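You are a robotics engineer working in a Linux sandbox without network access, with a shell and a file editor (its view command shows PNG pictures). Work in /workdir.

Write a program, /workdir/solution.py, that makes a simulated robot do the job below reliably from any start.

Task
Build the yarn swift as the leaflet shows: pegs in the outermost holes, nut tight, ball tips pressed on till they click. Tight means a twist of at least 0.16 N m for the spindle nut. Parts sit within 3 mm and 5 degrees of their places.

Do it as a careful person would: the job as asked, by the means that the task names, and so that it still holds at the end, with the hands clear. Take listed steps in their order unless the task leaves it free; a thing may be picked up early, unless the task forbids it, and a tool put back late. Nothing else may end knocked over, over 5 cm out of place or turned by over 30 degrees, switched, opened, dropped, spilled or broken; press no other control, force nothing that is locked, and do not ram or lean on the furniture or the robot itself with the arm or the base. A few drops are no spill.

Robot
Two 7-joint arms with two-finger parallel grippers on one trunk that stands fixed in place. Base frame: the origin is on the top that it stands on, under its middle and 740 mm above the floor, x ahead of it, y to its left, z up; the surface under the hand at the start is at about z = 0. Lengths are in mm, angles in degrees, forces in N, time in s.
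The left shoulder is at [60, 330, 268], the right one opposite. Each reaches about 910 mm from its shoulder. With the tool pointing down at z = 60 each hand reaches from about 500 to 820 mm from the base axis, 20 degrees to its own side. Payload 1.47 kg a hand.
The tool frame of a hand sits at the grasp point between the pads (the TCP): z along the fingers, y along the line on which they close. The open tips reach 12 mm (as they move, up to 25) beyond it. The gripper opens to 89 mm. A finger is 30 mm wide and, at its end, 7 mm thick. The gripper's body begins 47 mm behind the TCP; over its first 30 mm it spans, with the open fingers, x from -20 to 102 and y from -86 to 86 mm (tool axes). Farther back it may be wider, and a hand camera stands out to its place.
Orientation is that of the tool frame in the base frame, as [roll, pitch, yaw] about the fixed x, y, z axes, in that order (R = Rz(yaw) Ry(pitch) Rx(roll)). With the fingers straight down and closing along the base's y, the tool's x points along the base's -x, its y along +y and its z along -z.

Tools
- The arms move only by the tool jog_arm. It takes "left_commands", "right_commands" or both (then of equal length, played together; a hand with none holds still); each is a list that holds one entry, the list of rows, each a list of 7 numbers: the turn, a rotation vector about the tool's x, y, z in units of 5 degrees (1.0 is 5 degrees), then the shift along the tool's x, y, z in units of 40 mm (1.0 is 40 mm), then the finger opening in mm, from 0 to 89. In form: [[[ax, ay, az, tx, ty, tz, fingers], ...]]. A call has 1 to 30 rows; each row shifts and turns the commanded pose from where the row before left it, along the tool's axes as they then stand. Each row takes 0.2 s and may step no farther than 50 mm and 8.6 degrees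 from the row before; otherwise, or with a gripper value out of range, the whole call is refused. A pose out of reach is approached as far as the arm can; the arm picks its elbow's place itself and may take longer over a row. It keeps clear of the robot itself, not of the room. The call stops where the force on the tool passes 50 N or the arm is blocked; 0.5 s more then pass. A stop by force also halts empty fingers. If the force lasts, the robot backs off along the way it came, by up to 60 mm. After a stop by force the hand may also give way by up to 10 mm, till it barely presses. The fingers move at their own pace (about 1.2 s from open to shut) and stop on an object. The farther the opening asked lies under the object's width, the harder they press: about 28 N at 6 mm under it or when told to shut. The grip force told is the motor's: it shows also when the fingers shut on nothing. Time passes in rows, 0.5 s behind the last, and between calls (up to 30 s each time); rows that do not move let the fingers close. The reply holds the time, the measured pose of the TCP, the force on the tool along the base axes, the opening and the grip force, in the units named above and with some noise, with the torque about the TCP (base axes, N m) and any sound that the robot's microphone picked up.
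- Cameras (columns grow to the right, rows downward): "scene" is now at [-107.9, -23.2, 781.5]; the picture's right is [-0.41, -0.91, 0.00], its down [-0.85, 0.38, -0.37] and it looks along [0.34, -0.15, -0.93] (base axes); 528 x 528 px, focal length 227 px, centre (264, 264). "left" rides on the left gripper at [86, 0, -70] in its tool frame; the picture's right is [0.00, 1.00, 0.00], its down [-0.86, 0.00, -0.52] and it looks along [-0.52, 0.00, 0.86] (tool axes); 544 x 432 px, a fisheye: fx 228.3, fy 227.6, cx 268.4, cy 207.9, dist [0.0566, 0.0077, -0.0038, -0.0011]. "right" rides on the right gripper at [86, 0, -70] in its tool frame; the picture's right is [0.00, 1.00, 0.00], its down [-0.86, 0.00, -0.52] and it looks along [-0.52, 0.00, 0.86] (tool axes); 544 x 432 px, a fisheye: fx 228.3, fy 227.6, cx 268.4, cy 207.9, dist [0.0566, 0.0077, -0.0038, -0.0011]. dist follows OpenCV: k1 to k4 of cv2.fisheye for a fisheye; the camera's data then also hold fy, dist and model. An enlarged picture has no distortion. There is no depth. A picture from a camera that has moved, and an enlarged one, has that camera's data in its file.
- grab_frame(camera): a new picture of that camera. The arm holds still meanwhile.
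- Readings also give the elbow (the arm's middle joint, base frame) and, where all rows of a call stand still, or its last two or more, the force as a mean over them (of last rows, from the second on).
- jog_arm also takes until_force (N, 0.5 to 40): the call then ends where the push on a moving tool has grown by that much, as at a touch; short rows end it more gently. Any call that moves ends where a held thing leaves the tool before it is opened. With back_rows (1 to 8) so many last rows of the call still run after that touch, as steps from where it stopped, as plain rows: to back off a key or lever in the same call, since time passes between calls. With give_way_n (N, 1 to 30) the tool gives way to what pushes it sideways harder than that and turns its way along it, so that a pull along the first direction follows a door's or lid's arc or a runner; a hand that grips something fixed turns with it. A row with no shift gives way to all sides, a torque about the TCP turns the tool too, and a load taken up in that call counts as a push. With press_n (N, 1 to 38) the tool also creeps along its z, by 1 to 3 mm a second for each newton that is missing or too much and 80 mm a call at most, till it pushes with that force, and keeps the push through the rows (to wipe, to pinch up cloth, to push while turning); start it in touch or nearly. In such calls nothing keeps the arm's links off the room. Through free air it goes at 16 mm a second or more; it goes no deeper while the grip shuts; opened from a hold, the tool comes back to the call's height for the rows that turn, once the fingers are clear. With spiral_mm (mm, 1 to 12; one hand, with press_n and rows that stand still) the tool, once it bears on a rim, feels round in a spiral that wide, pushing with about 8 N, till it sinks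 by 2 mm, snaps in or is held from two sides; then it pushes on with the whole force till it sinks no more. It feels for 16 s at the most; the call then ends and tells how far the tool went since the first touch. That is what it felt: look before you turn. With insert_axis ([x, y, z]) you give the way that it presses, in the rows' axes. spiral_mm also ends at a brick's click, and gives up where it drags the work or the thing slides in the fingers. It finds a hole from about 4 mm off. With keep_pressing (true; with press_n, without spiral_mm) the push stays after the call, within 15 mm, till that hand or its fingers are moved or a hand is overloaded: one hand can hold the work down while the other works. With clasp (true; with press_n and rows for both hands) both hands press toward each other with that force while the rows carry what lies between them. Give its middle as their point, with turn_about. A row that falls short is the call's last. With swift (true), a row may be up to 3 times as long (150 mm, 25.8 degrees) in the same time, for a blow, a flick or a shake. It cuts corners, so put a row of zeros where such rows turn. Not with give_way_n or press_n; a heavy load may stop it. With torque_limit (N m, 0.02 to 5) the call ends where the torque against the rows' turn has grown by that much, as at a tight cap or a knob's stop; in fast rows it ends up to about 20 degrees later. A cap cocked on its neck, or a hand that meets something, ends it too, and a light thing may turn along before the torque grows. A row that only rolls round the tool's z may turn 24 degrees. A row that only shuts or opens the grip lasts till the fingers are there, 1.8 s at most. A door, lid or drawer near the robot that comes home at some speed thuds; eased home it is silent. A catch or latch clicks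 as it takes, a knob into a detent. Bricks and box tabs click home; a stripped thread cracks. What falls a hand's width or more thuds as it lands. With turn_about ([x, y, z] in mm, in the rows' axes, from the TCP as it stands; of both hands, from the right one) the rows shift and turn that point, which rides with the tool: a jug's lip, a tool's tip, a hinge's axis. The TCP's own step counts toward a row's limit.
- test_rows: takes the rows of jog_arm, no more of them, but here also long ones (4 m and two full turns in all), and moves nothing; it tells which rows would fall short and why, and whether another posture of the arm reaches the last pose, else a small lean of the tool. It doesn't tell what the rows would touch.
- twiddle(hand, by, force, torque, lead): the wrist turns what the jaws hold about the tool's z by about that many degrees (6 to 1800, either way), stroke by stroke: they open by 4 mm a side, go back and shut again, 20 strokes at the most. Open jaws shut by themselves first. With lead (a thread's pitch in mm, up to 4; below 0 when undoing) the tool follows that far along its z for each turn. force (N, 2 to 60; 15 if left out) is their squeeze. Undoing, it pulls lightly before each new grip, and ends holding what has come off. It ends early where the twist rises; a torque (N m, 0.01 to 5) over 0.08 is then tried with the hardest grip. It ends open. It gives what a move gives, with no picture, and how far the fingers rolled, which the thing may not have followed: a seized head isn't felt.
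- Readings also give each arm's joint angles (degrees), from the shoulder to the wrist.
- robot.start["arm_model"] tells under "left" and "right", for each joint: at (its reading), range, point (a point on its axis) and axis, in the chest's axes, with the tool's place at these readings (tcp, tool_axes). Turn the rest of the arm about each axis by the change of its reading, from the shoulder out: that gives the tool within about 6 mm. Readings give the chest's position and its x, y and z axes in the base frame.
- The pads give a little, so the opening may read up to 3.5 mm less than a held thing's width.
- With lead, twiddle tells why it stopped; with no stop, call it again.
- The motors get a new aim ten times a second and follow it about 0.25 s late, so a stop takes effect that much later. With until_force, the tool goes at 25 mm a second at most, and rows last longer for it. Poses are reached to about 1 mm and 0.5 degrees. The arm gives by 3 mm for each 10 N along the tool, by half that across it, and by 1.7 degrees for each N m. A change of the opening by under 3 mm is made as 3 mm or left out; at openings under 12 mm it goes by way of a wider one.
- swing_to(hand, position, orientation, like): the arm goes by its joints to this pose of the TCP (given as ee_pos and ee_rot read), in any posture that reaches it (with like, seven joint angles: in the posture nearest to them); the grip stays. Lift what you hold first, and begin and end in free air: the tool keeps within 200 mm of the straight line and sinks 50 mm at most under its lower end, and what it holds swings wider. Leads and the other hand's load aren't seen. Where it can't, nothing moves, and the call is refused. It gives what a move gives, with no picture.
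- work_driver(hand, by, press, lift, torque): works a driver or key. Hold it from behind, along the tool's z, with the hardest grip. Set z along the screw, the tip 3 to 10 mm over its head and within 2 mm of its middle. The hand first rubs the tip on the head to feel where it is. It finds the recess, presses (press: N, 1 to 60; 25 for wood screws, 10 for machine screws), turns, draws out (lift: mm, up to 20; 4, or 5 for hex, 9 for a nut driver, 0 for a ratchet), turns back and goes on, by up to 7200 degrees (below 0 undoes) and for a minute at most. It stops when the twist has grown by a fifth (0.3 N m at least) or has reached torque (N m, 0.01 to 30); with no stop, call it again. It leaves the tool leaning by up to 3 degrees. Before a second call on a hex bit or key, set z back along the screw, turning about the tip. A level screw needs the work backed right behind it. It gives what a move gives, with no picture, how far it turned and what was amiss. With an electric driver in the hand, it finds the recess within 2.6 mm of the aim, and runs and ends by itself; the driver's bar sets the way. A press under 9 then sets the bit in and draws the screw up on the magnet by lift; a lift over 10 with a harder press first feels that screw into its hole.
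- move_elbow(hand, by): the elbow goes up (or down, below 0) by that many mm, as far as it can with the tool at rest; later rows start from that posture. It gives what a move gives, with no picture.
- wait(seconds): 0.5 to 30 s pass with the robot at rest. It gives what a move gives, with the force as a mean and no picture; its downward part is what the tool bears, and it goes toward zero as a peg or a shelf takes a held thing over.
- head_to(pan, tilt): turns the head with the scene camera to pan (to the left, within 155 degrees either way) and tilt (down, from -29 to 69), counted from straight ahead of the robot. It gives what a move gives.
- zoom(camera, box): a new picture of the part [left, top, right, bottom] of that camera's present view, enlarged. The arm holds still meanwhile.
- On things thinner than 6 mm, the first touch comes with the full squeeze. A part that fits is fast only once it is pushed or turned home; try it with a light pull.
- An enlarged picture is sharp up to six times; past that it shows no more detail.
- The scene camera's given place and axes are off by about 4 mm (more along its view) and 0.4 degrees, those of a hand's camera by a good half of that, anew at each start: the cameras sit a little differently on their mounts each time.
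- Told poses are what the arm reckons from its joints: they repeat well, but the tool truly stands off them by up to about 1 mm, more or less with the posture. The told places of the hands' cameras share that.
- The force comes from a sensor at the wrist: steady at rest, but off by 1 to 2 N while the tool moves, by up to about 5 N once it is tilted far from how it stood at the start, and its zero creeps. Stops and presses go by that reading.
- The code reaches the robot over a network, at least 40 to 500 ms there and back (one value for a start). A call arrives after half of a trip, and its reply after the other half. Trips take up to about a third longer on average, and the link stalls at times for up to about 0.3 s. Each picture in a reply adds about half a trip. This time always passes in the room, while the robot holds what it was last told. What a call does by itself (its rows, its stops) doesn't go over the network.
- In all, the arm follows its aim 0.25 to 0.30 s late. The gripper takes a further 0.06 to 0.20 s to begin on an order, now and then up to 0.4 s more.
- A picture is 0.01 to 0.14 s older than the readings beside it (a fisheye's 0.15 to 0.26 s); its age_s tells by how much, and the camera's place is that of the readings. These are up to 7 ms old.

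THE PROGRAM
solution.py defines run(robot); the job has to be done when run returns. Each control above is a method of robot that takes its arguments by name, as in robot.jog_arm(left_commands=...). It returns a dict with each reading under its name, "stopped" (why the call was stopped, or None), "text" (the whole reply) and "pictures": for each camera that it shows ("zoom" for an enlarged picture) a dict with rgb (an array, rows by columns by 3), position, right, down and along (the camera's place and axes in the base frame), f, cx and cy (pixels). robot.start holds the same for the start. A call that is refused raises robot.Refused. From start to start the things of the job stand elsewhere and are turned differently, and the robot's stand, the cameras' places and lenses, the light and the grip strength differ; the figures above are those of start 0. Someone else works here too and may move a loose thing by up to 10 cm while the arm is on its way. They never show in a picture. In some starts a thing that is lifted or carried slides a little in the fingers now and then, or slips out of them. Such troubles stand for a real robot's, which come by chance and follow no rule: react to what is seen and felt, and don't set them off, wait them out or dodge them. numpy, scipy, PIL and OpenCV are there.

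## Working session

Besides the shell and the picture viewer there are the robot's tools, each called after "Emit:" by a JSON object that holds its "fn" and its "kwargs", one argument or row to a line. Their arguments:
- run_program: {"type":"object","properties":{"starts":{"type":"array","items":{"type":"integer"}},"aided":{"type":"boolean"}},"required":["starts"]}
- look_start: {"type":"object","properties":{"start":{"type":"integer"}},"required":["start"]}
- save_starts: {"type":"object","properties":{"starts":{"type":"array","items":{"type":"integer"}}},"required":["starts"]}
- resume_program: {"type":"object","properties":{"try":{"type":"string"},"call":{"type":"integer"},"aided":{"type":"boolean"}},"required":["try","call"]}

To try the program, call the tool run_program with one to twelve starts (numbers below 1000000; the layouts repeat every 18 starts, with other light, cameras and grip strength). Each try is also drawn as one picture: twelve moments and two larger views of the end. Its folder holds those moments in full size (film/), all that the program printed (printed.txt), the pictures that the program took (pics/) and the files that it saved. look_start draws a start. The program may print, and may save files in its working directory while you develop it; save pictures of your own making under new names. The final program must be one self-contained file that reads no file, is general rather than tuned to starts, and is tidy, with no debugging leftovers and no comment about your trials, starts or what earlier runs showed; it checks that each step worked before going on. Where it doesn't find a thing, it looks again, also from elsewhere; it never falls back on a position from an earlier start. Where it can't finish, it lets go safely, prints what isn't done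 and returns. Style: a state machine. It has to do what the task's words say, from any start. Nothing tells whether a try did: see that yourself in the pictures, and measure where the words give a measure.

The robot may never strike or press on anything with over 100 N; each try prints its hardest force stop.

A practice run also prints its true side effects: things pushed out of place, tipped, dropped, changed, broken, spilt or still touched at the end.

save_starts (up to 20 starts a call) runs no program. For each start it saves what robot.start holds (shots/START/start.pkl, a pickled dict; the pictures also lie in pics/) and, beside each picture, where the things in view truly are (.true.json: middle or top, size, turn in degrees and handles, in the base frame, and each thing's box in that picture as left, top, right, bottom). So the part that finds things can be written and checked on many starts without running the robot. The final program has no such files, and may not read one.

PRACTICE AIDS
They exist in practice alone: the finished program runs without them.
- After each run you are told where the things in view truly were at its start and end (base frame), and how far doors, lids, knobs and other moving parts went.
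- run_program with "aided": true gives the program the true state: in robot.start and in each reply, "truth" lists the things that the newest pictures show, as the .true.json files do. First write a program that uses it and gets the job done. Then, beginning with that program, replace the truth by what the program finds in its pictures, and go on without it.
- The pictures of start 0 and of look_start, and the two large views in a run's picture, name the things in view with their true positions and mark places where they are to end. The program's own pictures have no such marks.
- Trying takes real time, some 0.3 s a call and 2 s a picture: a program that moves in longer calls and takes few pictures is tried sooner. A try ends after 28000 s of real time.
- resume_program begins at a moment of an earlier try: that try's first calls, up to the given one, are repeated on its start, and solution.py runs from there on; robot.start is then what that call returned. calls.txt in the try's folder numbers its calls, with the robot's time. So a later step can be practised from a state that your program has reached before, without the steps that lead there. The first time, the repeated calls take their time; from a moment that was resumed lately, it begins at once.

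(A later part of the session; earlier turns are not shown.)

```bash
cd /workdir && cat src/00_head.py src/10_parts.py
```

```text
"""Builds the yarn swift as its leaflet shows.

Lengths are in mm, angles in degrees, forces in N. A pose is a 4 x 4 matrix. A part's own frame
lies in the middle of its underside (a peg's under its collar), z up and x along a bar.
"""
import math
from collections import namedtuple
from contextlib import suppress
from copy import copy
from itertools import islice, product

import cv2
import numpy as np
from scipy.optimize import least_squares
from scipy.sparse.csgraph import dijkstra
from scipy.spatial.transform import Rotation as Rot


class Trouble(Exception):
    """A step did not go as it should."""


# ---------------------------------------------------------------- geometry

UP = np.array([0., 0., 1.])


def norm(v):
    return np.linalg.norm(v, axis=-1)


def dot(a, b):
    return np.sum(a * b, -1)


def unit(v):
    return v / np.maximum(norm(v), 1e-9)[..., None]


def wrap(deg, period=360.):
    return (deg + period / 2) % period - period / 2


def lattice(*ranges):
    """A row for each combination of the values."""
    return np.stack(np.meshgrid(*ranges), -1).reshape(-1, len(ranges))


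def flat(deg):
    """Level unit vector(s) at a heading."""
    a = np.radians(deg)
    return np.stack([np.cos(a), np.sin(a), np.zeros_like(a)], -1)


def heading_of(v):
    return np.degrees(np.arctan2(v[..., 1], v[..., 0]))


def frame(place=(0, 0, 0), axes=np.eye(3)):
    place, axes = np.asarray(place, float), np.asarray(axes, float)
    pose = np.zeros(np.broadcast_shapes(place.shape[:-1], axes.shape[:-2]) + (4, 4))
    pose[..., :3, :3], pose[..., :3, 3], pose[..., 3, 3] = axes, place, 1
    return pose


def upright(place, yaw=0.):
    ahead = flat(np.asarray(yaw, float))
    return frame(place, np.stack([ahead, np.cross(UP, ahead), UP + 0 * ahead], -1))


def downward(place, heading, lean=0.):
    """Tool pose: fingers down, the camera toward heading, the wrist leaning that way by lean."""
    heading, lean = np.broadcast_arrays(np.asarray(heading, float), np.radians(lean))
    ahead, c, s = flat(heading), np.cos(lean)[..., None], np.sin(lean)[..., None]
    return frame(place, np.stack([ahead * c - UP * s, flat(heading - 90), -UP * c - ahead * s], -1))


def nudge(six):
    """Pose from a shift and a rotation vector."""
    return frame(six[:3], Rot.from_rotvec(six[3:], degrees=True).as_matrix())


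def shifted(pose, by):
    return frame(pose[..., :3, 3] + by, pose[..., :3, :3])


def raised(pose, by):
    return shifted(pose, UP * by)


def carry(pose, points):
    return np.asarray(points, float) @ pose[:3, :3].T + pose[:3, 3]


def place_of(pose):
    return pose[..., :3, 3]


def yaw_of(pose):
    return heading_of(pose[..., :3, 0])


def tilt_of(pose):
    return math.degrees(math.acos(np.clip(pose[2, 2], -1, 1)))


def turn_between(a, b):
    return Rot.from_matrix(a[:3, :3].T @ b[:3, :3]).as_rotvec(degrees=True)


def between(a, b, share):
    turn = Rot.from_rotvec(turn_between(a, b) * share, degrees=True).as_matrix()
    return frame(place_of(a) + (place_of(b) - place_of(a)) * share, a[:3, :3] @ turn)


inv = np.linalg.inv


# ---------------------------------------------------------------- shapes of the parts

def ring(centre, radius):
    rim = flat(np.linspace(0, 360, int(np.clip(5 * radius, 24, 64)), endpoint=False))
    return np.asarray(centre, float) + radius * rim, np.cross(UP, rim)


def stretch(a, b, spacing=3.):
    a, b = np.asarray(a, float), np.asarray(b, float)
    count = max(2, int(norm(b - a) / spacing))
    shares = (np.arange(count)[:, None] + .5) / count
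    return a + shares * (b - a), np.tile(unit(b - a), (count, 1))


class Drum(namedtuple('Drum', 'z0 r0 z1 r1 rims', defaults=('both',))):
    """A round solid about z; rims names the ends that show as edges."""

    def edges(self, eye):
        found = [ring((0, 0, z), r) for z, r, end in ((self.z0, self.r0, 'bottom'), (self.z1, self.r1, 'top'))
                 if self.rims in ('both', end)]
        grazing = (self.r0 + (self.r1 - self.r0) * (eye[2] - self.z0) / (self.z1 - self.z0)) / max(norm(eye[:2]), 1e-6)
        if abs(grazing) < .9 and self.z1 - self.z0 > 4:
            for side in flat(heading_of(eye) + np.array([1, -1]) * math.degrees(math.acos(grazing))):
                found.append(stretch(side * self.r0 + UP * self.z0, side * self.r1 + UP * self.z1, 2.))
        return found

    def holds(self, p):
        radius = np.interp(p[..., 2], (self.z0, self.z1), (self.r0, self.r1))
        return (p[..., 2] > self.z0) & (p[..., 2] < self.z1) & (norm(p[..., :2]) < radius - .05)


class Globe(namedtuple('Globe', 'z radius')):
    """A ball, cut off at z = 0."""

    def edges(self, eye):
        view = eye - UP * self.z
        near = self.radius / norm(view)
        across = unit(np.cross(view, [.01, 1, 0]))
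        axes = np.stack([across, np.cross(unit(view), across), unit(view)])
        points, tangents = ring((0, 0, self.radius * near), self.radius * math.sqrt(1 - near ** 2))
        points = points @ axes + UP * self.z
        return [(points[points[:, 2] > 0], (tangents @ axes)[points[:, 2] > 0])]

    def holds(self, p):
        return (p[..., 2] > 0) & (norm(p - UP * self.z) < self.radius - .3)


class Block(namedtuple('Block', 'x0 x1 width z0 z1')):
    """A stretch of a bar."""

    def edges(self, eye):
        half = self.width / 2
        found = [stretch((self.x0, y, z), (self.x1, y, z)) for y in (-half, half) for z in (self.z0, self.z1)]
        return found + [stretch((x, -half, self.z1), (x, half, self.z1), 1.5) for x in (self.x0, self.x1)]

    def holds(self, p):
        return ((p[..., 0] > self.x0) & (p[..., 0] < self.x1) & (abs(p[..., 1]) < self.width / 2)
                & (p[..., 2] > self.z0) & (p[..., 2] < self.z1))


class Bore(namedtuple('Bore', 'x z radius')):
    """The mouth of a hole."""

    def edges(self, eye):
        return [ring((self.x, 0, self.z), self.radius)]

    def holds(self, p):
        return np.zeros(p.shape[:-1], bool)


class Notch(namedtuple('Notch', 'x width z')):
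    """Two edges across a bar, x from its middle."""

    def edges(self, eye):
        half = self.width / 2 - 3
        return [stretch((x, -half, self.z), (x, half, self.z), 1.5) for x in (-self.x, self.x)]

    def holds(self, p):
        return np.zeros(p.shape[:-1], bool)


def bar(length, width, height, notch_up, holes=()):
    """A bar with chamfered edges; its middle hole comes last."""
    end, face, notch, mouth = length / 2, width - .4, width / 2 + .3, width / 2 + 1.8
    holes = [Bore(side * x, height, 5.15) for x in holes for side in (-1, 1)]
    if not notch_up:
        return [Block(-end, end, face, 0, height), *holes, Bore(0, height, 5.15)]
    return [Block(-end, -mouth, face, 0, height), Block(mouth, end, face, 0, height), Notch(notch, width, height - 1.5),
            Block(-notch, notch, face, 0, height / 2), *holes, Bore(0, height / 2, 5.15)]


def bored(height, side, face, hole):
    """The top of a turned part: its chamfer and its countersunk hole."""
    return [Drum(height - 1, side, height, face, 'top'), Bore(0, height, hole + 1), Bore(0, height - 1, hole)]


SPINDLE_TOP = 115.
SPINDLE = [Drum(95, 4.09, SPINDLE_TOP - 1.5, 4.09, 'none'), Drum(SPINDLE_TOP - 1.5, 4.09, SPINDLE_TOP, 3.05, 'top')]
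PEG_TOP, PEG_SHOULDER, PEG_STEM = 99.5, 89.5, 16.
STUD = [Drum(PEG_SHOULDER, 3.85, PEG_TOP - 1.6, 3.85, 'none'), Drum(PEG_TOP - 1.6, 3.85, PEG_TOP, 2.85, 'top')]
COLLAR = Drum(0, 14, 3.5, 14)
PEG_HOLES = (120., 160., 200.)
PEG_RADIUS = PEG_HOLES[-1]
RACK_PLACES = (-84., -28., 28., 84.)

# The room that a thing takes: length, width, lowest and highest z. A round thing has no length.
Kind = namedtuple('Kind', 'patch length width bottom top solids')
KINDS = {
    'base': Kind('foot', 300, 40, 0, 22, [*bar(300, 40, 22, True)[:-1], Drum(22, 4.09, 95, 4.09, 'none'), *SPINDLE]),
    'foot': Kind('foot', 300, 40, 0, 22, bar(300, 40, 22, False)),
    'lower arm': Kind('arm', 440, 34, 0, 18, bar(440, 34, 18, True, PEG_HOLES)),
    'upper arm': Kind('arm', 440, 34, 0, 18, bar(440, 34, 18, False, PEG_HOLES)),
    'spacer': Kind('spacer', 0, 45, 0, 40, [Drum(0, 22, 12, 22, 'bottom'), Drum(12, 22, 39, 17.1, 'none'),
                                            Bore(0, 0, 5.5), *bored(39.6, 17.1, 16.2, 4.5)]),
    'washer': Kind('washer', 0, 32, 0, 8, [Drum(0, 16, 6.6, 16, 'bottom'), *bored(7.6, 16, 15.55, 4.45)]),
    'nut': Kind('nut', 0, 29, 0, 14, [Drum(0, 9, 4, 9), Drum(4, 14.7, 13, 14.7, 'bottom'),
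                                      Bore(0, 0, 5.3), *bored(14, 14.7, 14.2, 4.3)]),
    'ball': Kind('ball', 0, 28, 0, 24, [Globe(10, 13.6), Drum(0, 9.8, 4, 12.2, 'bottom'),
                                        Bore(0, 0, 5.2), Bore(0, 1, 4.1)]),
    'peg': Kind('peg', 0, 14, -PEG_STEM, PEG_TOP, [Drum(-PEG_STEM, 4.8, 0, 4.8, 'none'), COLLAR,
                                                   Drum(6, 6.85, PEG_SHOULDER, 6.85, 'top'), *STUD]),
    'rack': Kind('rack', 232, 50, 0, 22, None),
    'leaflet': Kind('leaflet', 430, 10, 0, 263, None),
}
KIT = ('lower arm', 'upper arm', 'base', 'foot', 'leaflet', 'rack', 'spacer', 'nut',
       *['washer'] * 2, *['ball'] * 4, *['peg'] * 4)
# Bars that look alike from afar; the first has its notch up.
TWINS = {'arm': ('lower arm', 'upper arm'), 'foot': ('base', 'foot')}
# The tilts at which a part can come to rest on the table.
RESTS = {'base': (0, 90), 'spacer': (0, 100, 180), 'nut': (0, 90, 180), 'ball': (0, 112, 145, 180), 'peg': (94.5,)}


def resting(name, tilt):
    """The pose of a part that rests on the table with its middle over the origin and its top tilted toward x."""
    kind = KINDS[name]
    if not tilt:
        return np.eye(4)
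    pose = nudge([0, 0, 0, 0, tilt, 0]) @ upright(-UP * (kind.bottom + kind.top) / 2, 90 * bool(kind.length))
    eye = carry(inv(pose), (0, 999, 0))
    points = np.vstack([edge for solid in kind.solids for edge, _ in solid.edges(eye)])
    return raised(pose, -carry(pose, points)[:, 2].min())


class Part:
    """A thing of the kit. pose is None while it is missing; misses are the places where it was sought in vain."""

    def __init__(self, name, pose=None):
        self.name, self.pose, self.fitted, self.misses = name, pose, False, []

    @property
    def kind(self):
        return KINDS[self.name]

    @property
    def fallen(self):
        return self.pose is not None and tilt_of(self.pose) > 45

    @property
    def rest(self):
        """The part's pose in a level frame under its middle."""
        return resting(self.name, tilt_of(self.pose) * self.fallen)

    @property
    def ground(self):
        """That level frame, on the table."""
        level = self.pose @ inv(self.rest)
        return upright(place_of(level) * [1, 1, 0], yaw_of(level))

    def lose(self):
        if self.pose is not None:
            self.misses.append(self.pose)
        self.pose, self.fitted = None, False

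    def find(self, ground):
        """Notes where the part was sighted. The rack's ends look alike, so it has turned as little as it can."""
        if self.name == 'rack' and self.misses:
            before = yaw_of(self.misses[-1])
            ground = upright(place_of(ground), before + wrap(yaw_of(ground) - before, 180))
        self.pose = ground @ resting(self.name, RESTS.get(self.name, (0,))[0])
```

```bash
cd /workdir && sed -n 1,420p src/60_job.py
```

```text
# ---------------------------------------------------------------- the job

TABLE_LENGTH = 1400.
SURVEY_BOX, SURVEY_LEVEL = [130, 0, 410, 245], 430.
# Sets of places to look down from: x, and the distances from the table's right edge.
VIEWS = ((310, (260, 710, 1160)), (250, (200, 530, 870, 1200)), (380, (330, 620, 910, 1200)))
ARM_END = [Block(-60, 20, 33.6, -18, 0), Bore(0, 0, 5.05)]
PEG_END = [Drum(80, 7, PEG_SHOULDER, 7, 'top'), *STUD]
PEG_FOOT, UNDER_BALL = [COLLAR, Drum(6, 6.85, 30, 6.85, 'none')], [Drum(-36, 6.85, -10, 6.85, 'none')]
NUT_PITCH, NUT_TWIST = 1.25, .23
# Where to try a part that catches on an edge: along the fingers and across them.
SIDESTEPS = ((0, 0), (1.3, 0), (-1.3, 0), (0, 1.3), (0, -1.3), (2.4, 0), (-2.4, 0))
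# How far a part is moved to and fro each time that it catches on the spindle.
WRIGGLES = (1.3, 2, 1.3, 2, 2.6, 2.6)
# The forces that press a part home, each with the lean that rolls it if it stays stuck.
PRESSES = ((18, 5), (22, 9), (27, 11), (34, 11))
# For each step: how many troubles, choices of a move, turns of the cross and rightings of a peg are borne.
TROUBLES, CHOICES, SQUARINGS, RIGHTINGS = 12, 18, 4, 3


def sidestep(pose, count):
    along, across = SIDESTEPS[count % len(SIDESTEPS)]
    return shifted(pose, along * np.cross(UP, pose[:3, 1]) + across * pose[:3, 1])


class Job:
    """The state machine. Each state is a method that returns the next one."""

    def __init__(self, robot):
        readings = {key: value for key, value in robot.start.items() if key != 'pictures'}
        self.hands = [Hand(robot, name, readings) for name in ('left', 'right')]
        self.room = Room(self.hands, table_sides([Picture(robot.start['pictures']['scene'])]))
        self.built, self.parked = [], set()
        self.worker = self.site = self.part = self.move = self.target = None
        self.hand, self.free_level, self.way_up = self.hands[0], 0., UP
        self.aside = self.offered = self.home = False
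        self.surveys = self.troubles = self.choices = self.catches = self.squarings = self.rightings = 0

    @property
    def step(self):
        return STEPS[len(self.built)]

    @property
    def stand(self):
        return self.built[:LOWER_ARM]

    @property
    def cross(self):
        """The arms with all that they carry."""
        return self.built[LOWER_ARM:]

    @property
    def complete(self):
        return len(self.built) == len(STEPS)

    @property
    def place(self):
        """Where the present step's part belongs."""
        return self.site if self.step.on is None else self.built[self.step.on].pose @ self.step.place

    @property
    def next_plan(self):
        """The state that plans anew; the base's site is open till the base stands on it."""
        return self.plan_site if not self.built else self.measure_swift if self.troubles else self.choose

    # -- moving

    def park(self, hand):
        if hand.name in self.parked:
            return
        foot = hand.chain.shoulder * [1, 1, 0]
        for azimuth in np.sign(foot[1]) * np.array([60, 30, 0]):
            pose = downward(foot + flat(azimuth) * 250 + UP * 560, azimuth)
            if self.room.clearance(hand, hand.chain.inverse(pose)[0], self.room.walls(), gripper_balls(89))[0] > 25:
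                break
        self.room.travel(hand, pose)
        self.parked.add(hand.name)

    def park_others(self, hand):
        for other in self.hands:
            if other is not hand:
                self.park(other)

    def send(self, hand, pose):
        """Brings a hand to a pose in free air, with the other one out of the way."""
        self.park_others(hand)
        self.parked.discard(hand.name)
        self.hand, self.free_level, self.way_up = hand, 0., UP
        self.room.travel(hand, pose)
        self.free_level = pose[2, 3]

    def aim_at(self, target):
        self.move = self.move._replace(put=target @ inv(self.target) @ self.move.put)
        self.target = target

    def seat_pose(self):
        """The tool's pose with the held part in its place."""
        return self.move.put @ inv(self.move.hold) @ inv(self.hand.load_pose)

    def close_on_part(self):
        self.hand.set_fingers(0)
        if abs(self.hand.width + 1.5 - self.move.width) > 3.5:
            raise Trouble(f'the fingers did not close on the {self.part.name}')

    def let_go(self):
        """Opens the fingers and rises to where the camera sees the part."""
        hand, part = self.hand, self.part
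        if hand.load:
            level = upright(place_of(self.target), yaw_of(hand.pose @ hand.load_pose))
            part.pose = self.target if tilt_of(self.target) > 45 else level
        hand.set_fingers(self.move.width + 12)
        hand.load = None
        level = self.free_level if self.aside else max(self.target[2, 3] + part.kind.top, SPINDLE_TOP) + 50
        hand.move(raised(hand.aim, level - hand.pose[2, 3]), 15)

    def come_down(self):
        """Feels the way down to just over the pose at which the part is taken."""
        self.hand.move(self.move.hover)
        self.hand.move(raised(self.move.pick, LIFT), 5, until_force=8)

    def rise(self):
        """Takes the hand back up to the free air, the way it came down."""
        hand = self.hand
        for way, most in ((UP, LIFT), (self.way_up / self.way_up[2], None)):
            hand.glide(shifted(hand.aim, way * np.clip(self.free_level - hand.pose[2, 3], 0, most)), 6)

    def touch_down(self, goal, step=1., force=3.):
        """Lowers the hand to a little under a goal. Tells whether it touched on the way."""
        hand = self.hand
        stopped = hand.glide(raised(hand.aim, goal[2, 3] - 4 - hand.pose[2, 3]), step, until_force=force)
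        self.feel_load()
        return bool(stopped)

    def feel_load(self):
        if self.hand.load and not self.hand.holding:
            raise Trouble(f'the {self.part.name} has left the fingers')

    def slide_down(self, goal, slack, wriggles):
        """Lowers the held part along the spindle, wriggling it where it catches. Tells whether it came near goal."""
        hand = self.hand
        for reach in (0, *wriggles):
            if reach:
                low = raised(hand.aim, -2.5)
                hand.jog([*shifted(low, reach * flat(np.repeat(np.arange(8) * 135., 2))), low])
            if hand.pose[2, 3] < goal[2, 3] + 12 or not self.touch_down(raised(goal, 9), 2.5, 6):
                self.touch_down(goal, 1.2, 4)
            if hand.pose[2, 3] < goal[2, 3] + slack:
                return True
        return False

    def enter(self, height):
        """Leads the held part over the spindle's end, which it meets at a height over its seat."""
        rim, self.offered = raised(self.seat_pose(), height), True
        for count in range(len(SIDESTEPS)):
            self.hand.home_in(raised(sidestep(rim, count), 4))
            if self.slide_down(raised(rim, -6), 2, WRIGGLES[:2]):
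                return
            self.hand.move(raised(self.hand.aim, 10))
        raise Trouble(f'the {self.part.name} did not go over the spindle')

    def start_push(self, seat, rim, free):
        """Leads the hand from over the rim to the height at which the fit gets tight, and takes up the cross's play."""
        self.hand.home_in(raised(seat, rim + 3))
        self.hand.move(raised(self.hand.aim, free - rim - 3), 1)
        return Push(self.hand, place_of(self.built[LOWER_ARM].pose), seat, free)

    def start_press(self, free):
        """Starts a push with the shut fingertips on top of the present part."""
        hand, part = self.hand, self.part
        self.let_go()
        hand.set_fingers(0)
        turns, leans = lattice((0, 30, -30), (6, 0, -6)).T
        tips = downward(place_of(part.pose) + UP * part.kind.top, yaw_of(hand.pose) + turns, leans)
        seats = tips @ frame(-UP * SHUT_TIP)
        stops = stops_for(self.room, part.name, seats, part.pose)
        scores = ease(self.room, hand, stops, self.room.obstacles(hand, without=self.built + [part]), 0)[0]
        return self.start_push(seats[np.argmax(scores - abs(turns) / 9 - abs(leans))], 10, free)

    def bears_pull(self):
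        """Lifts the held part a little beyond the cross's play. If it hangs on to the swift, it is lowered again."""
        hand, rest, low = self.hand, self.hand.thrust, self.hand.aim
        hand.move(raised(low, 24), 2)
        stuck = hand.thrust < rest - 1.6
        if stuck:
            hand.move(low, 2)
        return stuck

    # -- measuring

    def look_down(self, x, y):
        """A wide picture of the table from high over a place."""
        self.send(min(self.hands, key=lambda h: abs(h.chain.shoulder[1] - y)), downward((x, y, SURVEY_LEVEL), 0))
        if self.worker is None:
            self.hand.check_camera()
        return self.hand.zoom(SURVEY_BOX)

    def measure(self, part):
        """Measures a part that lies under the hand. One that went missing may have fallen over."""
        kind, strayed = part.kind, bool(part.misses) and part.name in RESTS
        middle = carry(part.pose, UP * (50 if part.name == 'base' else kind.top / 2))
        radius = 70 if kind.length else max(kind.width, kind.top * .8) / 2 + 20
        picture = self.hand.look(middle, radius * (1.4 if strayed else 1))
        if strayed:
            found = fit_rest(picture, part)
            if found.support > SEEN:
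                part.pose = found.pose
            elif part.fallen:
                raise Trouble(f'the {part.name} is not where it was seen')
        if not part.fallen:
            self.measure_upright(part, picture)

    def measure_upright(self, part, picture):
        """Measures a part that rests as it should. A bar may turn out to be its twin."""
        kind, name = part.kind, part.name

        def fitted(as_name):
            return fit([picture], KINDS[as_name].solids, part.pose,
                       (8, 8, 3, 0, 0, 3) if kind.length else (8, 8, 0, 0, 0, 0), (15, 15, 0))

        if kind.length:
            notched, plain = TWINS[kind.patch]
            sign = SPINDLE if notched == 'base' else [Notch(kind.width / 2 + 1.8, kind.width, kind.top)]
            name = notched if shows(picture, sign, fitted(notched).pose) > FAINT else plain
        found = fitted(name)
        centre = SPINDLE if name == 'base' else KINDS[name].solids[-1:]
        if found.support < SEEN or kind.length and shows(picture, centre, found.pose) < SEEN:
            raise Trouble(f'the {part.name} is not where it was seen')
        if name != part.name:
            twin, = self.room.named(name)
            if twin.fitted:
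                raise Trouble(f'the {part.name} is not recognised')
            twin.name, part.name = part.name, name
        shift = place_of(found.pose - part.pose) * [1, 1, 0]
        if name == 'peg':
            rack, = self.room.named('rack')
            rack.pose = shifted(rack.pose, shift)
            self.room.fill_rack()
        else:
            part.pose = frame(place_of(part.pose) + shift, found.pose[:3, :3])

    def measure_load(self, carried):
        """Measures where the fingers have taken their part or, once it was carried, how far it has slid in them."""
        hand = self.hand
        part, pose = hand.load, hand.pose @ hand.load_pose
        kind, long = part.kind, part.kind.length > 0 or part.name == 'peg'
        reach = 45 if kind.length else max(kind.width, kind.top * .7) / 2 + 22
        pictures = [hand.look(carry(pose, UP * kind.top * .6), reach)]
        if kind.length:
            pictures.append(hand.look(carry(pose, (kind.length / 4 + 40, 0, kind.top)), 60))
        if carried:
            pads = frame(carry(inv(hand.load_pose), UP * 15))
            found = fit(pictures, kind.solids, pose, (0, .4, 3, 0, 2 * long, 0), (0, 0, 9), pads)
        else:
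            found = fit(pictures, kind.solids, pose, (3, .4, 0, 0, 0, 0), (5, 0, 0))
        if kind.length:
            found = fit(pictures[:1], kind.solids[-1:], found.pose, (2, 1, 0, 0, 0, 0), (2, 0, 0))
        if found.support < (SEEN if carried else FAINT):
            raise Trouble(f'the {part.name} is not in the fingers as it was taken')
        hand.load_pose = inv(hand.pose) @ found.pose

    def beside_peg(self):
        """Whether the peg is anywhere but right under the held ball."""
        pose = upright(place_of(self.hand.pose @ self.hand.load_pose), yaw_of(self.hand.pose))
        found = fit([self.hand.look(place_of(pose), 36)], UNDER_BALL, pose, (0, 5, 0, 2, 0, 0), (0, 10, 0))
        return found.support < CLEAR or norm(place_of(found.pose - pose)) > 1.8

    def locate(self, what, solids, pose, height):
        """Measures how far something that lies under the hand is from the pose it should have."""
        pictures = [self.hand.look(place_of(pose) + UP * height, 26)]
        spread = (5, 5, 0, 0, 0, 2 * (solids is ARM_END))
        found = best_fit(fit(pictures, solids, pose, spread, (reach, reach, 0)) for reach in (4, 9, 15))
        if solids is ARM_END and found.support > SEEN:
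            mouth = fit(pictures, solids[1:], found.pose, (5, 5, 0, 0, 0, 0), (3, 3, 0))
            found = mouth if mouth.support > CLEAR else found
        if found.support < CLEAR:
            raise Trouble(f'the {what} is not where it was')
        return place_of(found.pose - pose)

    def measure_spindle(self):
        self.shift_swift(self.locate('spindle', SPINDLE, self.built[0].pose, SPINDLE_TOP - 4))

    def seek_spindle(self):
        """Seeks the spindle all round its place, as the swift may have been pushed aside."""
        pose, near = self.built[0].pose, range(-100, 101, 20)
        pictures = [self.hand.look(place_of(pose) + UP * SPINDLE_TOP, 130)]
        found = best_fit(fit(pictures, SPINDLE, guess, (5, 5, 0, 0, 0, 0), (11, 11, 0))
                         for guess in shifted(pose, lattice(near, near, [0])))
        if found.support > CLEAR:
            self.shift_swift(place_of(found.pose - pose))

    def measure_hub(self):
        """Measures where the swift stands: by its nut or, till that is on, by its spindle."""
        if len(self.built) > NUT:
            nut = self.built[NUT]
            with suppress(Trouble):
                self.shift_swift(self.locate('nut', nut.kind.solids, nut.pose, nut.kind.top))
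            return
        try:
            self.measure_spindle()
        except Trouble:
            self.seek_spindle()
            raise

    def measure_seat(self):
        """Measures the spindle, hole or stud that the present part goes onto."""
        if self.step.name not in PUSH_FITS:
            self.measure_spindle()
            return self.aim_at(self.place)
        place, hub = self.place, place_of(self.built[LOWER_ARM].pose)
        shift = (self.locate('hole', ARM_END, place, 0) if self.step.name == 'peg' else
                 self.locate('stud', PEG_END, self.built[self.step.on].pose, PEG_TOP - 5))
        self.turn_parts(self.cross, wrap(heading_of(place_of(place) + shift - hub) - heading_of(place_of(place) - hub)))
        return self.aim_at(shifted(place, shift))

    def shift_swift(self, by):
        for part in self.built:
            part.pose = shifted(part.pose, by)

    def spin(self, by):
        """A turn about the spindle."""
        hub = place_of(self.built[0].pose)
        return upright(hub, by) @ frame(-hub)

    def can_turn(self, by):
        """Whether the cross would stand clear of the robot and the leaflet after a turn."""
        balls = np.vstack([placed(self.spin(by) @ part.pose, part_balls(part.name)) for part in self.cross])
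        return gaps(MAST + self.room.columns() + self.room.shapes(self.room.named('leaflet')), balls) > 3

    def turn_parts(self, parts, by):
        for part in parts:
            part.pose = self.spin(by) @ part.pose

    # -- states

    def survey(self):
        """Looks down on the whole table."""
        right, (x, ys) = self.room.table_sides[0], VIEWS[self.surveys % len(VIEWS)]
        self.surveys += 1
        pictures = [self.look_down(x, right + y) for y in ys]
        right = min(right, table_sides(pictures)[0])
        self.room.table_sides = right, right + TABLE_LENGTH
        self.room.take_stock(pictures)
        for peg in self.room.named('peg'):
            if peg.pose is None:
                peg.misses.clear()
        self.room.fill_rack()
        if self.room.missing():
            raise Trouble(f'the {self.room.missing()[0].name} was not found')
        if self.worker is None:
            leaflet, = self.room.named('leaflet')
            near, far = sorted(self.room.named('base', 'foot'), key=lambda p: norm(place_of(p.pose - leaflet.pose)))
            near.name, far.name = 'base', 'foot'
        return self.next_plan

    def search(self):
        """Looks down on the place where the hand was when a part went missing."""
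        right, left = self.room.table_sides
        self.room.take_stock([self.look_down(310, np.clip(self.hand.pose[1, 3], right + 200, left - 200))])
        return self.survey if self.room.missing() else self.next_plan

    def plan_site(self):
        """Picks the hand that builds, and a place for the base that leaves room for every step."""
        base, = self.room.named('base')
        first = [*base.misses, base.pose][0]
        self.worker = min(self.hands, key=lambda h: norm(h.chain.shoulder - place_of(first)))
        self.park_others(self.worker)
        most = 0
        for site in islice(rank_sites(self.room, self.worker, first), 8):
            steps = rehearse(self.room, self.worker, site)
            if steps > most:
                self.site, most = site, steps
            if most == len(STEPS):
                break
        if not most:
            raise Trouble('there is no room to build the swift')
        return self.choose

    def choose(self):
        """Picks a part for the next step and the way to take it. If need be it is first righted or set down nearer."""
        if self.complete:
            return self.finish
        self.choices += 1
        if self.choices > CHOICES:
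            return self.give_up
        room, step, target, self.part = self.room, self.step, self.place, None
        self.offered = self.home = False
        spare = [part for part in room.named(step.name) if not part.fitted]
        spare = [part for part in spare if not part.fallen] or spare
        self.park_others(self.worker)
        for room.leeway, slant in ((0., False), (12., False), (12., True)):
            move = best_of(room, moves_toward(room, self.worker, spare, target))
            self.aside = not move or needs_righting(move.part)
            if not move:
                self.park(self.worker)
                move = best_relay(room, self.worker, spare, target, slant)
            if move:
                break
        if not move and self.troubles:
            move = best_drag(room, [part for part in spare if part not in room.racked()])
        if not move:
            self.part = spare[self.troubles % len(spare)]
            raise Trouble(f'the {step.name} cannot be brought to its place from where it seems to lie')
        self.part, self.move, self.target = move.part, move, move.put @ inv(move.hold) if self.aside else target
        return self.approach

    def approach(self):
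        """Measures the part from above. If it is another or lies otherwise than thought, the plan is made anew."""
        hand, part = self.move.hand, self.part
        self.send(hand, self.move.hover)
        self.way_up = place_of(hand.aim - raised(self.move.pick, LIFT))
        hand.set_fingers(self.move.width + FINGER_PLAY)
        name, before = part.name, part.pose
        self.measure(part)
        turned = abs(tilt_of(part.pose) - tilt_of(before)) > 1 or norm(turn_between(before, part.pose)) > 8
        if turned or part.name != name:
            return self.next_plan
        self.move = self.move._replace(pick=part.pose @ inv(before) @ self.move.pick)
        return self.drag if self.move.drags else self.pick
```

```bash
cd /workdir && sed -n 420,740p src/60_job.py
```

```text
        return self.drag if self.move.drags else self.pick

    def drag(self):
        """Slides a part into the open, with the shut fingertips on its top."""
        hand, move = self.hand, self.move
        hand.set_fingers(0)
        self.come_down()
        if not self.touch_down(raised(move.pick, -3)):
            raise Trouble(f'the fingertips did not meet the {self.part.name}')
        hand.move(raised(hand.aim, -2), 1)
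        hand.move(shifted(hand.aim, place_of(move.put - move.pick)), 4, until_force=15)
        self.rise()
        hand.set_fingers(move.width + FINGER_PLAY)
        self.part.pose = self.target
        return self.next_plan

    def pick(self):
        hand, part, pick = self.hand, self.part, self.move.pick
        self.come_down()
        hand.home_in(raised(pick, 4), .6)
        hand.move(raised(hand.aim, pick[2, 3] - hand.pose[2, 3]), 2)
        if hand.thrust > 12:
            raise Trouble(f'the fingers bear on something beside the {part.name}')
        self.close_on_part()
        miss = place_of(inv(hand.pose) @ pick) * [1, 0, 1]
        hand.take(part, frame(miss) @ inv(self.move.hold))
        if not (self.aside or part.fallen or part.name == 'base'):
            self.measure_load(carried=False)
        hand.move(raised(hand.aim, LIFT), 3)
        hand.move(self.move.hover, 6)
        return self.bring

    def bring(self):
        """Carries the part over its place. A peg can hide its hole, so each new try holds it at another height."""
        part = self.part
        if not self.aside:
            self.aim_at(self.place)
        higher = 15 * (self.troubles % 3) if part.name == 'peg' else 0
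        self.send(self.hand, raised(self.move.put, rise_over(part.name, self.target) + higher))
        self.feel_load()
        if self.aside or part.name == 'base':
            return self.set_down
        self.measure_load(carried=True)
        if not part.kind.length:
            self.measure_seat()
        return self.push_in if part.name in PUSH_FITS else self.thread_on

    def set_down(self):
        seat = self.seat_pose()
        self.hand.move(raised(seat, 24))
        self.touch_down(raised(seat, 10), 4, 5)
        self.touch_down(seat)
        self.let_go()
        return self.next_plan if self.aside else self.calibrate

    def thread_on(self):
        notch = self.part.kind.top / 2 if self.part.name in ('foot', 'upper arm') else 0
        self.enter(SPINDLE_TOP - notch - self.target[2, 3])
        return self.start_nut if self.part.name == 'nut' else self.slide_home

    def slide_home(self):
        self.home = self.slide_down(self.seat_pose(), 2.5 if self.part.kind.length else 5, WRIGGLES)
        if not self.home:
            raise Trouble(f'the {self.part.name} did not go down to its place')
        return self.check

    def start_nut(self):
        self.touch_down(raised(self.hand.aim, -6), .6, 3)
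        self.hand.load, self.part.pose = None, self.target
        return self.screw_down

    def screw_down(self):
        hand = self.hand
        for _ in range(6):
            stopped = hand.call('twiddle', hand=hand.name, by=1800, force=15, torque=.07, lead=NUT_PITCH)['stopped']
            hand.aim, hand.opening = hand.pose, hand.width
            if stopped and hand.pose[2, 3] < self.move.put[2, 3] + 3:
                return self.tighten
        raise Trouble('the nut does not run down')

    def tighten(self):
        """Turns the nut by small steps till the wrist feels the twist. Bearing down keeps the base from turning."""
        hand = self.hand
        hand.move(downward(place_of(self.move.put), yaw_of(hand.pose)), 2)
        self.close_on_part()
        hand.move(raised(hand.aim, -2.7), 1)
        rest = hand.reading('ft_torque')[2]
        for _ in range(20):
            hand.jog([hand.aim @ upright((0, 0, 0), turn) for turn in (1.5, 3)])
            if hand.reading('ft_torque')[2] - rest > NUT_TWIST:
                hand.move(raised(hand.aim, 2.7), 1.5)
                self.home = True
                return self.check
        raise Trouble('the nut does not get tight')

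    def push_in(self):
        """Pushes a peg into its hole or a ball onto its stud, till it stays there without the fingers."""
        hand, seat = self.hand, self.seat_pose()
        meets, tight, stays, enough, forces, firm = PUSH_FITS[self.part.name]
        self.offered, hand.clicked = True, False
        push = self.start_push(sidestep(seat, self.catches), meets, tight)
        for force in forces:
            push.press(force, enough)
            if push.height > stays:
                push.rock(1.2)
        push.press(forces[-1] if push.height > stays else firm, enough)
        push.ease_off()
        with suppress(Trouble):
            self.measure_load(carried=True)
        amiss = hand.pose[2, 3] - self.seat_pose()[2, 3] > stays or self.part.name == 'ball' and self.beside_peg()
        if amiss and not hand.clicked and not self.bears_pull():
            self.catches += 1
            raise Trouble(f'the {self.part.name} has caught on an edge')
        return self.press_home

    def press_home(self):
        """Presses a peg or a ball the rest of its way with the shut fingertips."""
        hand, part = self.hand, self.part
        push = self.start_press(1 if hand.clicked else 6)
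        for force, lean in PRESSES:
            push.press(force, -6)
            seated = part.name == 'peg' and push.force >= force and push.height < 2.5
            if hand.clicked or seated or push.force < force:
                break
            push.roll(lean)
        push.ease_off()
        hand.move(raised(hand.aim, 30), 10)
        self.home = hand.clicked or seated
        if not self.home:
            raise Trouble(f'the {part.name} does not go home')
        return self.check

    def calibrate(self):
        """Measures the base from several sides, which also corrects the place of the hand's camera."""
        hand, base = self.hand, self.part
        hand.set_fingers(70)
        azimuth = heading_of(place_of(base.pose) - hand.chain.shoulder)
        tip, pictures = place_of(base.pose) + UP * SPINDLE_TOP, []
        for turn, back, height in ((-110, 0, 55), (0, 0, 55), (110, 0, 55), (70, 70, 45)):
            self.send(hand, downward(tip + UP * height - flat(azimuth + turn) * back, azimuth + turn))
            pictures.append(hand.look(tip - UP * 50, 50))
        hand.mount, pose = fit_mount(pictures, base.kind.solids, base.pose)
        base.pose = upright(place_of(pose) * [1, 1, 0], yaw_of(pose))
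        return self.tick_off

    def check(self):
        """Looks whether the part sits in its place, if need be from a second side."""
        hand, part = self.hand, self.part
        kind, loose = part.kind, not self.home
        self.let_go()
        if len(self.built) < NUT:
            with suppress(Trouble):
                self.measure_seat()
            part.pose = frame(place_of(self.target), part.pose[:3, :3])
        solids, height = (PEG_END, PEG_TOP - 5) if part.name == 'peg' else (kind.solids, kind.top)
        for turn in (0, -math.copysign(35, hand.joints[6])):
            if turn:
                hand.move(hand.aim @ upright((0, 0, 0), turn))
            picture = hand.look(place_of(part.pose) + UP * height, 60 if kind.length else 40)
            found = fit([picture], solids, raised(part.pose, 5 * loose),
                        (3, 3, 5 * loose, 0, 0, 3 * bool(kind.length)), (10, 10, 0))
            if found.support > (SEEN if part.name in PUSH_FITS else FAINT):
                break
        else:
            self.offered = False
            raise Trouble(f'the {part.name} is not in its place')
        if loose and part.name in PUSH_FITS:
            part.pose = shifted(part.pose, place_of(found.pose - part.pose) * [1, 1, 0])
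            return self.press_home
        if loose:
            return self.retake
        if part.name == 'nut':
            self.shift_swift(place_of(found.pose - part.pose))
        part.pose = found.pose if len(self.built) >= NUT else frame(place_of(part.pose), found.pose[:3, :3])
        return self.right_peg if part.name in PUSH_FITS else self.tick_off

    def right_peg(self):
        """Looks whether a peg's top, or its ball, stands over the collar. If not, the fingertips lead it there."""
        hand, part = self.hand, self.part
        self.rightings += 1
        if self.rightings > RIGHTINGS:
            print('a peg may still lean')
            return self.tick_off
        shift = self.locate('collar', PEG_FOOT, frame((*place_of(part.pose)[:2], ARM_LEVEL + 18)), 5)
        if norm(shift) < 2.5:
            return self.tick_off
        push = self.start_press(1)
        push.press(PRESSES[0][0], -6)
        push.lead_aside(shift)
        push.ease_off()
        hand.move(raised(hand.aim, 30), 10)
        part.pose = shifted(part.pose, shift)
        return self.check

    def retake(self):
        """Measures how high a part sits that is loose on the spindle, and takes it again unless it is home."""
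        hand, part, kind = self.hand, self.part, self.part.kind
        found = fit([hand.look(place_of(part.pose) + UP * (kind.top + 8), 50)], kind.solids, raised(part.pose, 10),
                    (.5, .5, 8, 0, 0, 3 * bool(kind.length)), (1, 1, 16))
        if found.support < FAINT:
            raise Trouble(f'the {part.name} is not seen on the spindle')
        over = max(found.pose[2, 3] - part.pose[2, 3], 0)
        self.home = over < 4 and part.name != 'nut'
        if self.home:
            return self.check
        self.send(hand, raised(self.move.put, rise_over(part.name, self.target)))
        hand.move(raised(self.move.put, over), 4, until_force=8)
        if part.name == 'nut':
            return self.screw_down
        self.close_on_part()
        hand.take(part, inv(self.move.hold))
        return self.slide_home

    def tick_off(self):
        self.part.fitted, self.offered = True, False
        self.troubles = self.choices = self.catches = self.squarings = self.rightings = 0
        self.built.append(self.part)
        return self.measure_swift if self.part.name == 'nut' or self.complete else self.choose

    def measure_swift(self):
        """Measures where the swift stands, and how its feet and its cross are turned."""
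        hand, top_bar = self.worker, [part for part in self.built if part.kind.length][-1]
        if not hand.load:
            hand.set_fingers(70)
        hub = place_of(top_bar.pose)
        azimuth = heading_of(hub - hand.chain.shoulder)
        heading = azimuth + wrap(yaw_of(top_bar.pose) - azimuth, 180)
        self.send(hand, downward((*hub[:2], 240 if hand.load else 200), heading))
        self.measure_hub()
        picture = hand.look(hub + flat(heading) * 70, 200)
        self.turn_parts(self.cross or self.stand, turn_of(picture, top_bar))
        for part, step in zip(self.built[NUT + 1:], STEPS[NUT + 1:]):
            part.pose = self.built[step.on].pose @ step.place
        if self.complete:
            self.turn_parts(self.stand, turn_of(picture, self.stand[0]))
            self.site = self.stand[0].pose
        return self.bring if hand.load else self.square_cross if len(self.built) > NUT else self.choose

    def square_cross(self):
        """Leads the cross, with the fingers astride an arm, to where the plan has it and at last over the feet."""
        hand, upper = self.worker, self.built[UPPER_ARM]
        askew, opening = wrap(yaw_of(self.site) - yaw_of(upper.pose), 90), upper.kind.width + FINGER_PLAY
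        turn = next(filter(self.can_turn, askew * np.linspace(1, .2, 9)), 0.)
        starts = upper.pose @ upright((0, 0, 0), QUARTERS) @ downward((100, 0, 4 + tip_reach(opening)), 180)
        stops = [starts, self.spin(turn) @ starts, raised(starts, HOVER)]
        scores = ease(self.room, hand, stops, self.room.obstacles(hand, without=self.built[:NUT]), opening)[0]
        if abs(turn) < 2.5 or self.squarings >= SQUARINGS or scores.max() == -np.inf:
            if abs(askew) > 5:
                print(f'the cross stays askew by {abs(askew):.0f} degrees')
            return self.choose
        self.squarings += 1
        start, end, hover = (poses[scores.argmax()] for poses in stops)
        self.send(hand, hover)
        hand.set_fingers(opening)
        hand.move(start, 6, until_force=5)
        hand.set_fingers(upper.kind.width + 2)
        hand.move(end, 2)
        hand.set_fingers(opening)
        self.rise()
        self.turn_parts(self.cross, turn)
        return self.measure_swift

    def recover(self):
        """Gets the hand into free air. It tries again with what it still holds, or looks for the part."""
        hand, part = self.hand, self.part
        if not hand.holding and hand.opening < 20:
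            hand.load = None
            hand.set_fingers(max(hand.width, self.move.width) + FINGER_PLAY if part else 60)
        self.rise()
        if hand.holding:
            rolled, self.offered = part.name == 'ball' and self.offered, False
            if (rolled or self.troubles % (6 if part.name == 'peg' else 2) == 0) and not self.aside:
                self.move, self.aside = self.move._replace(put=self.move.pick), True
                self.target = self.move.put @ inv(self.move.hold)
            return self.measure_swift if part.name in PUSH_FITS and not self.aside else self.bring
        hand.load = None
        if self.offered:
            part.pose = self.move.put @ inv(self.move.hold)
            return self.check
        self.part = None
        if part and not part.fitted:
            if part in self.room.racked():
                self.room.named('rack')[0].lose()
            part.lose()
        if self.worker and self.room.missing():
            return self.search
        return self.measure_swift if self.built else self.survey

    def give_up(self):
        """Sets down what the hand holds, and tells what is left."""
        hand = self.hand
        print('Not done:', ', '.join(step.name for step in STEPS[len(self.built):]) or 'squaring the cross')
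        with suppress(Trouble):
            self.rise()
            if hand.holding:
                self.send(hand, self.move.hover)
                self.touch_down(self.move.pick, 3, 5)
        with suppress(Trouble):
            hand.load = None
            hand.set_fingers(hand.width + FINGER_PLAY)
            self.rise()
            self.park(hand)

    def finish(self):
        for hand in self.hands:
            self.park(hand)
        print('The yarn swift is built.')

    def run(self, state):
        while state:
            try:
                state = state()
            except Trouble as trouble:
                print(trouble)
                self.troubles += 1
                state = self.recover if self.troubles < TROUBLES else self.give_up


def run(robot):
    job = Job(robot)
    job.run(job.survey)
```

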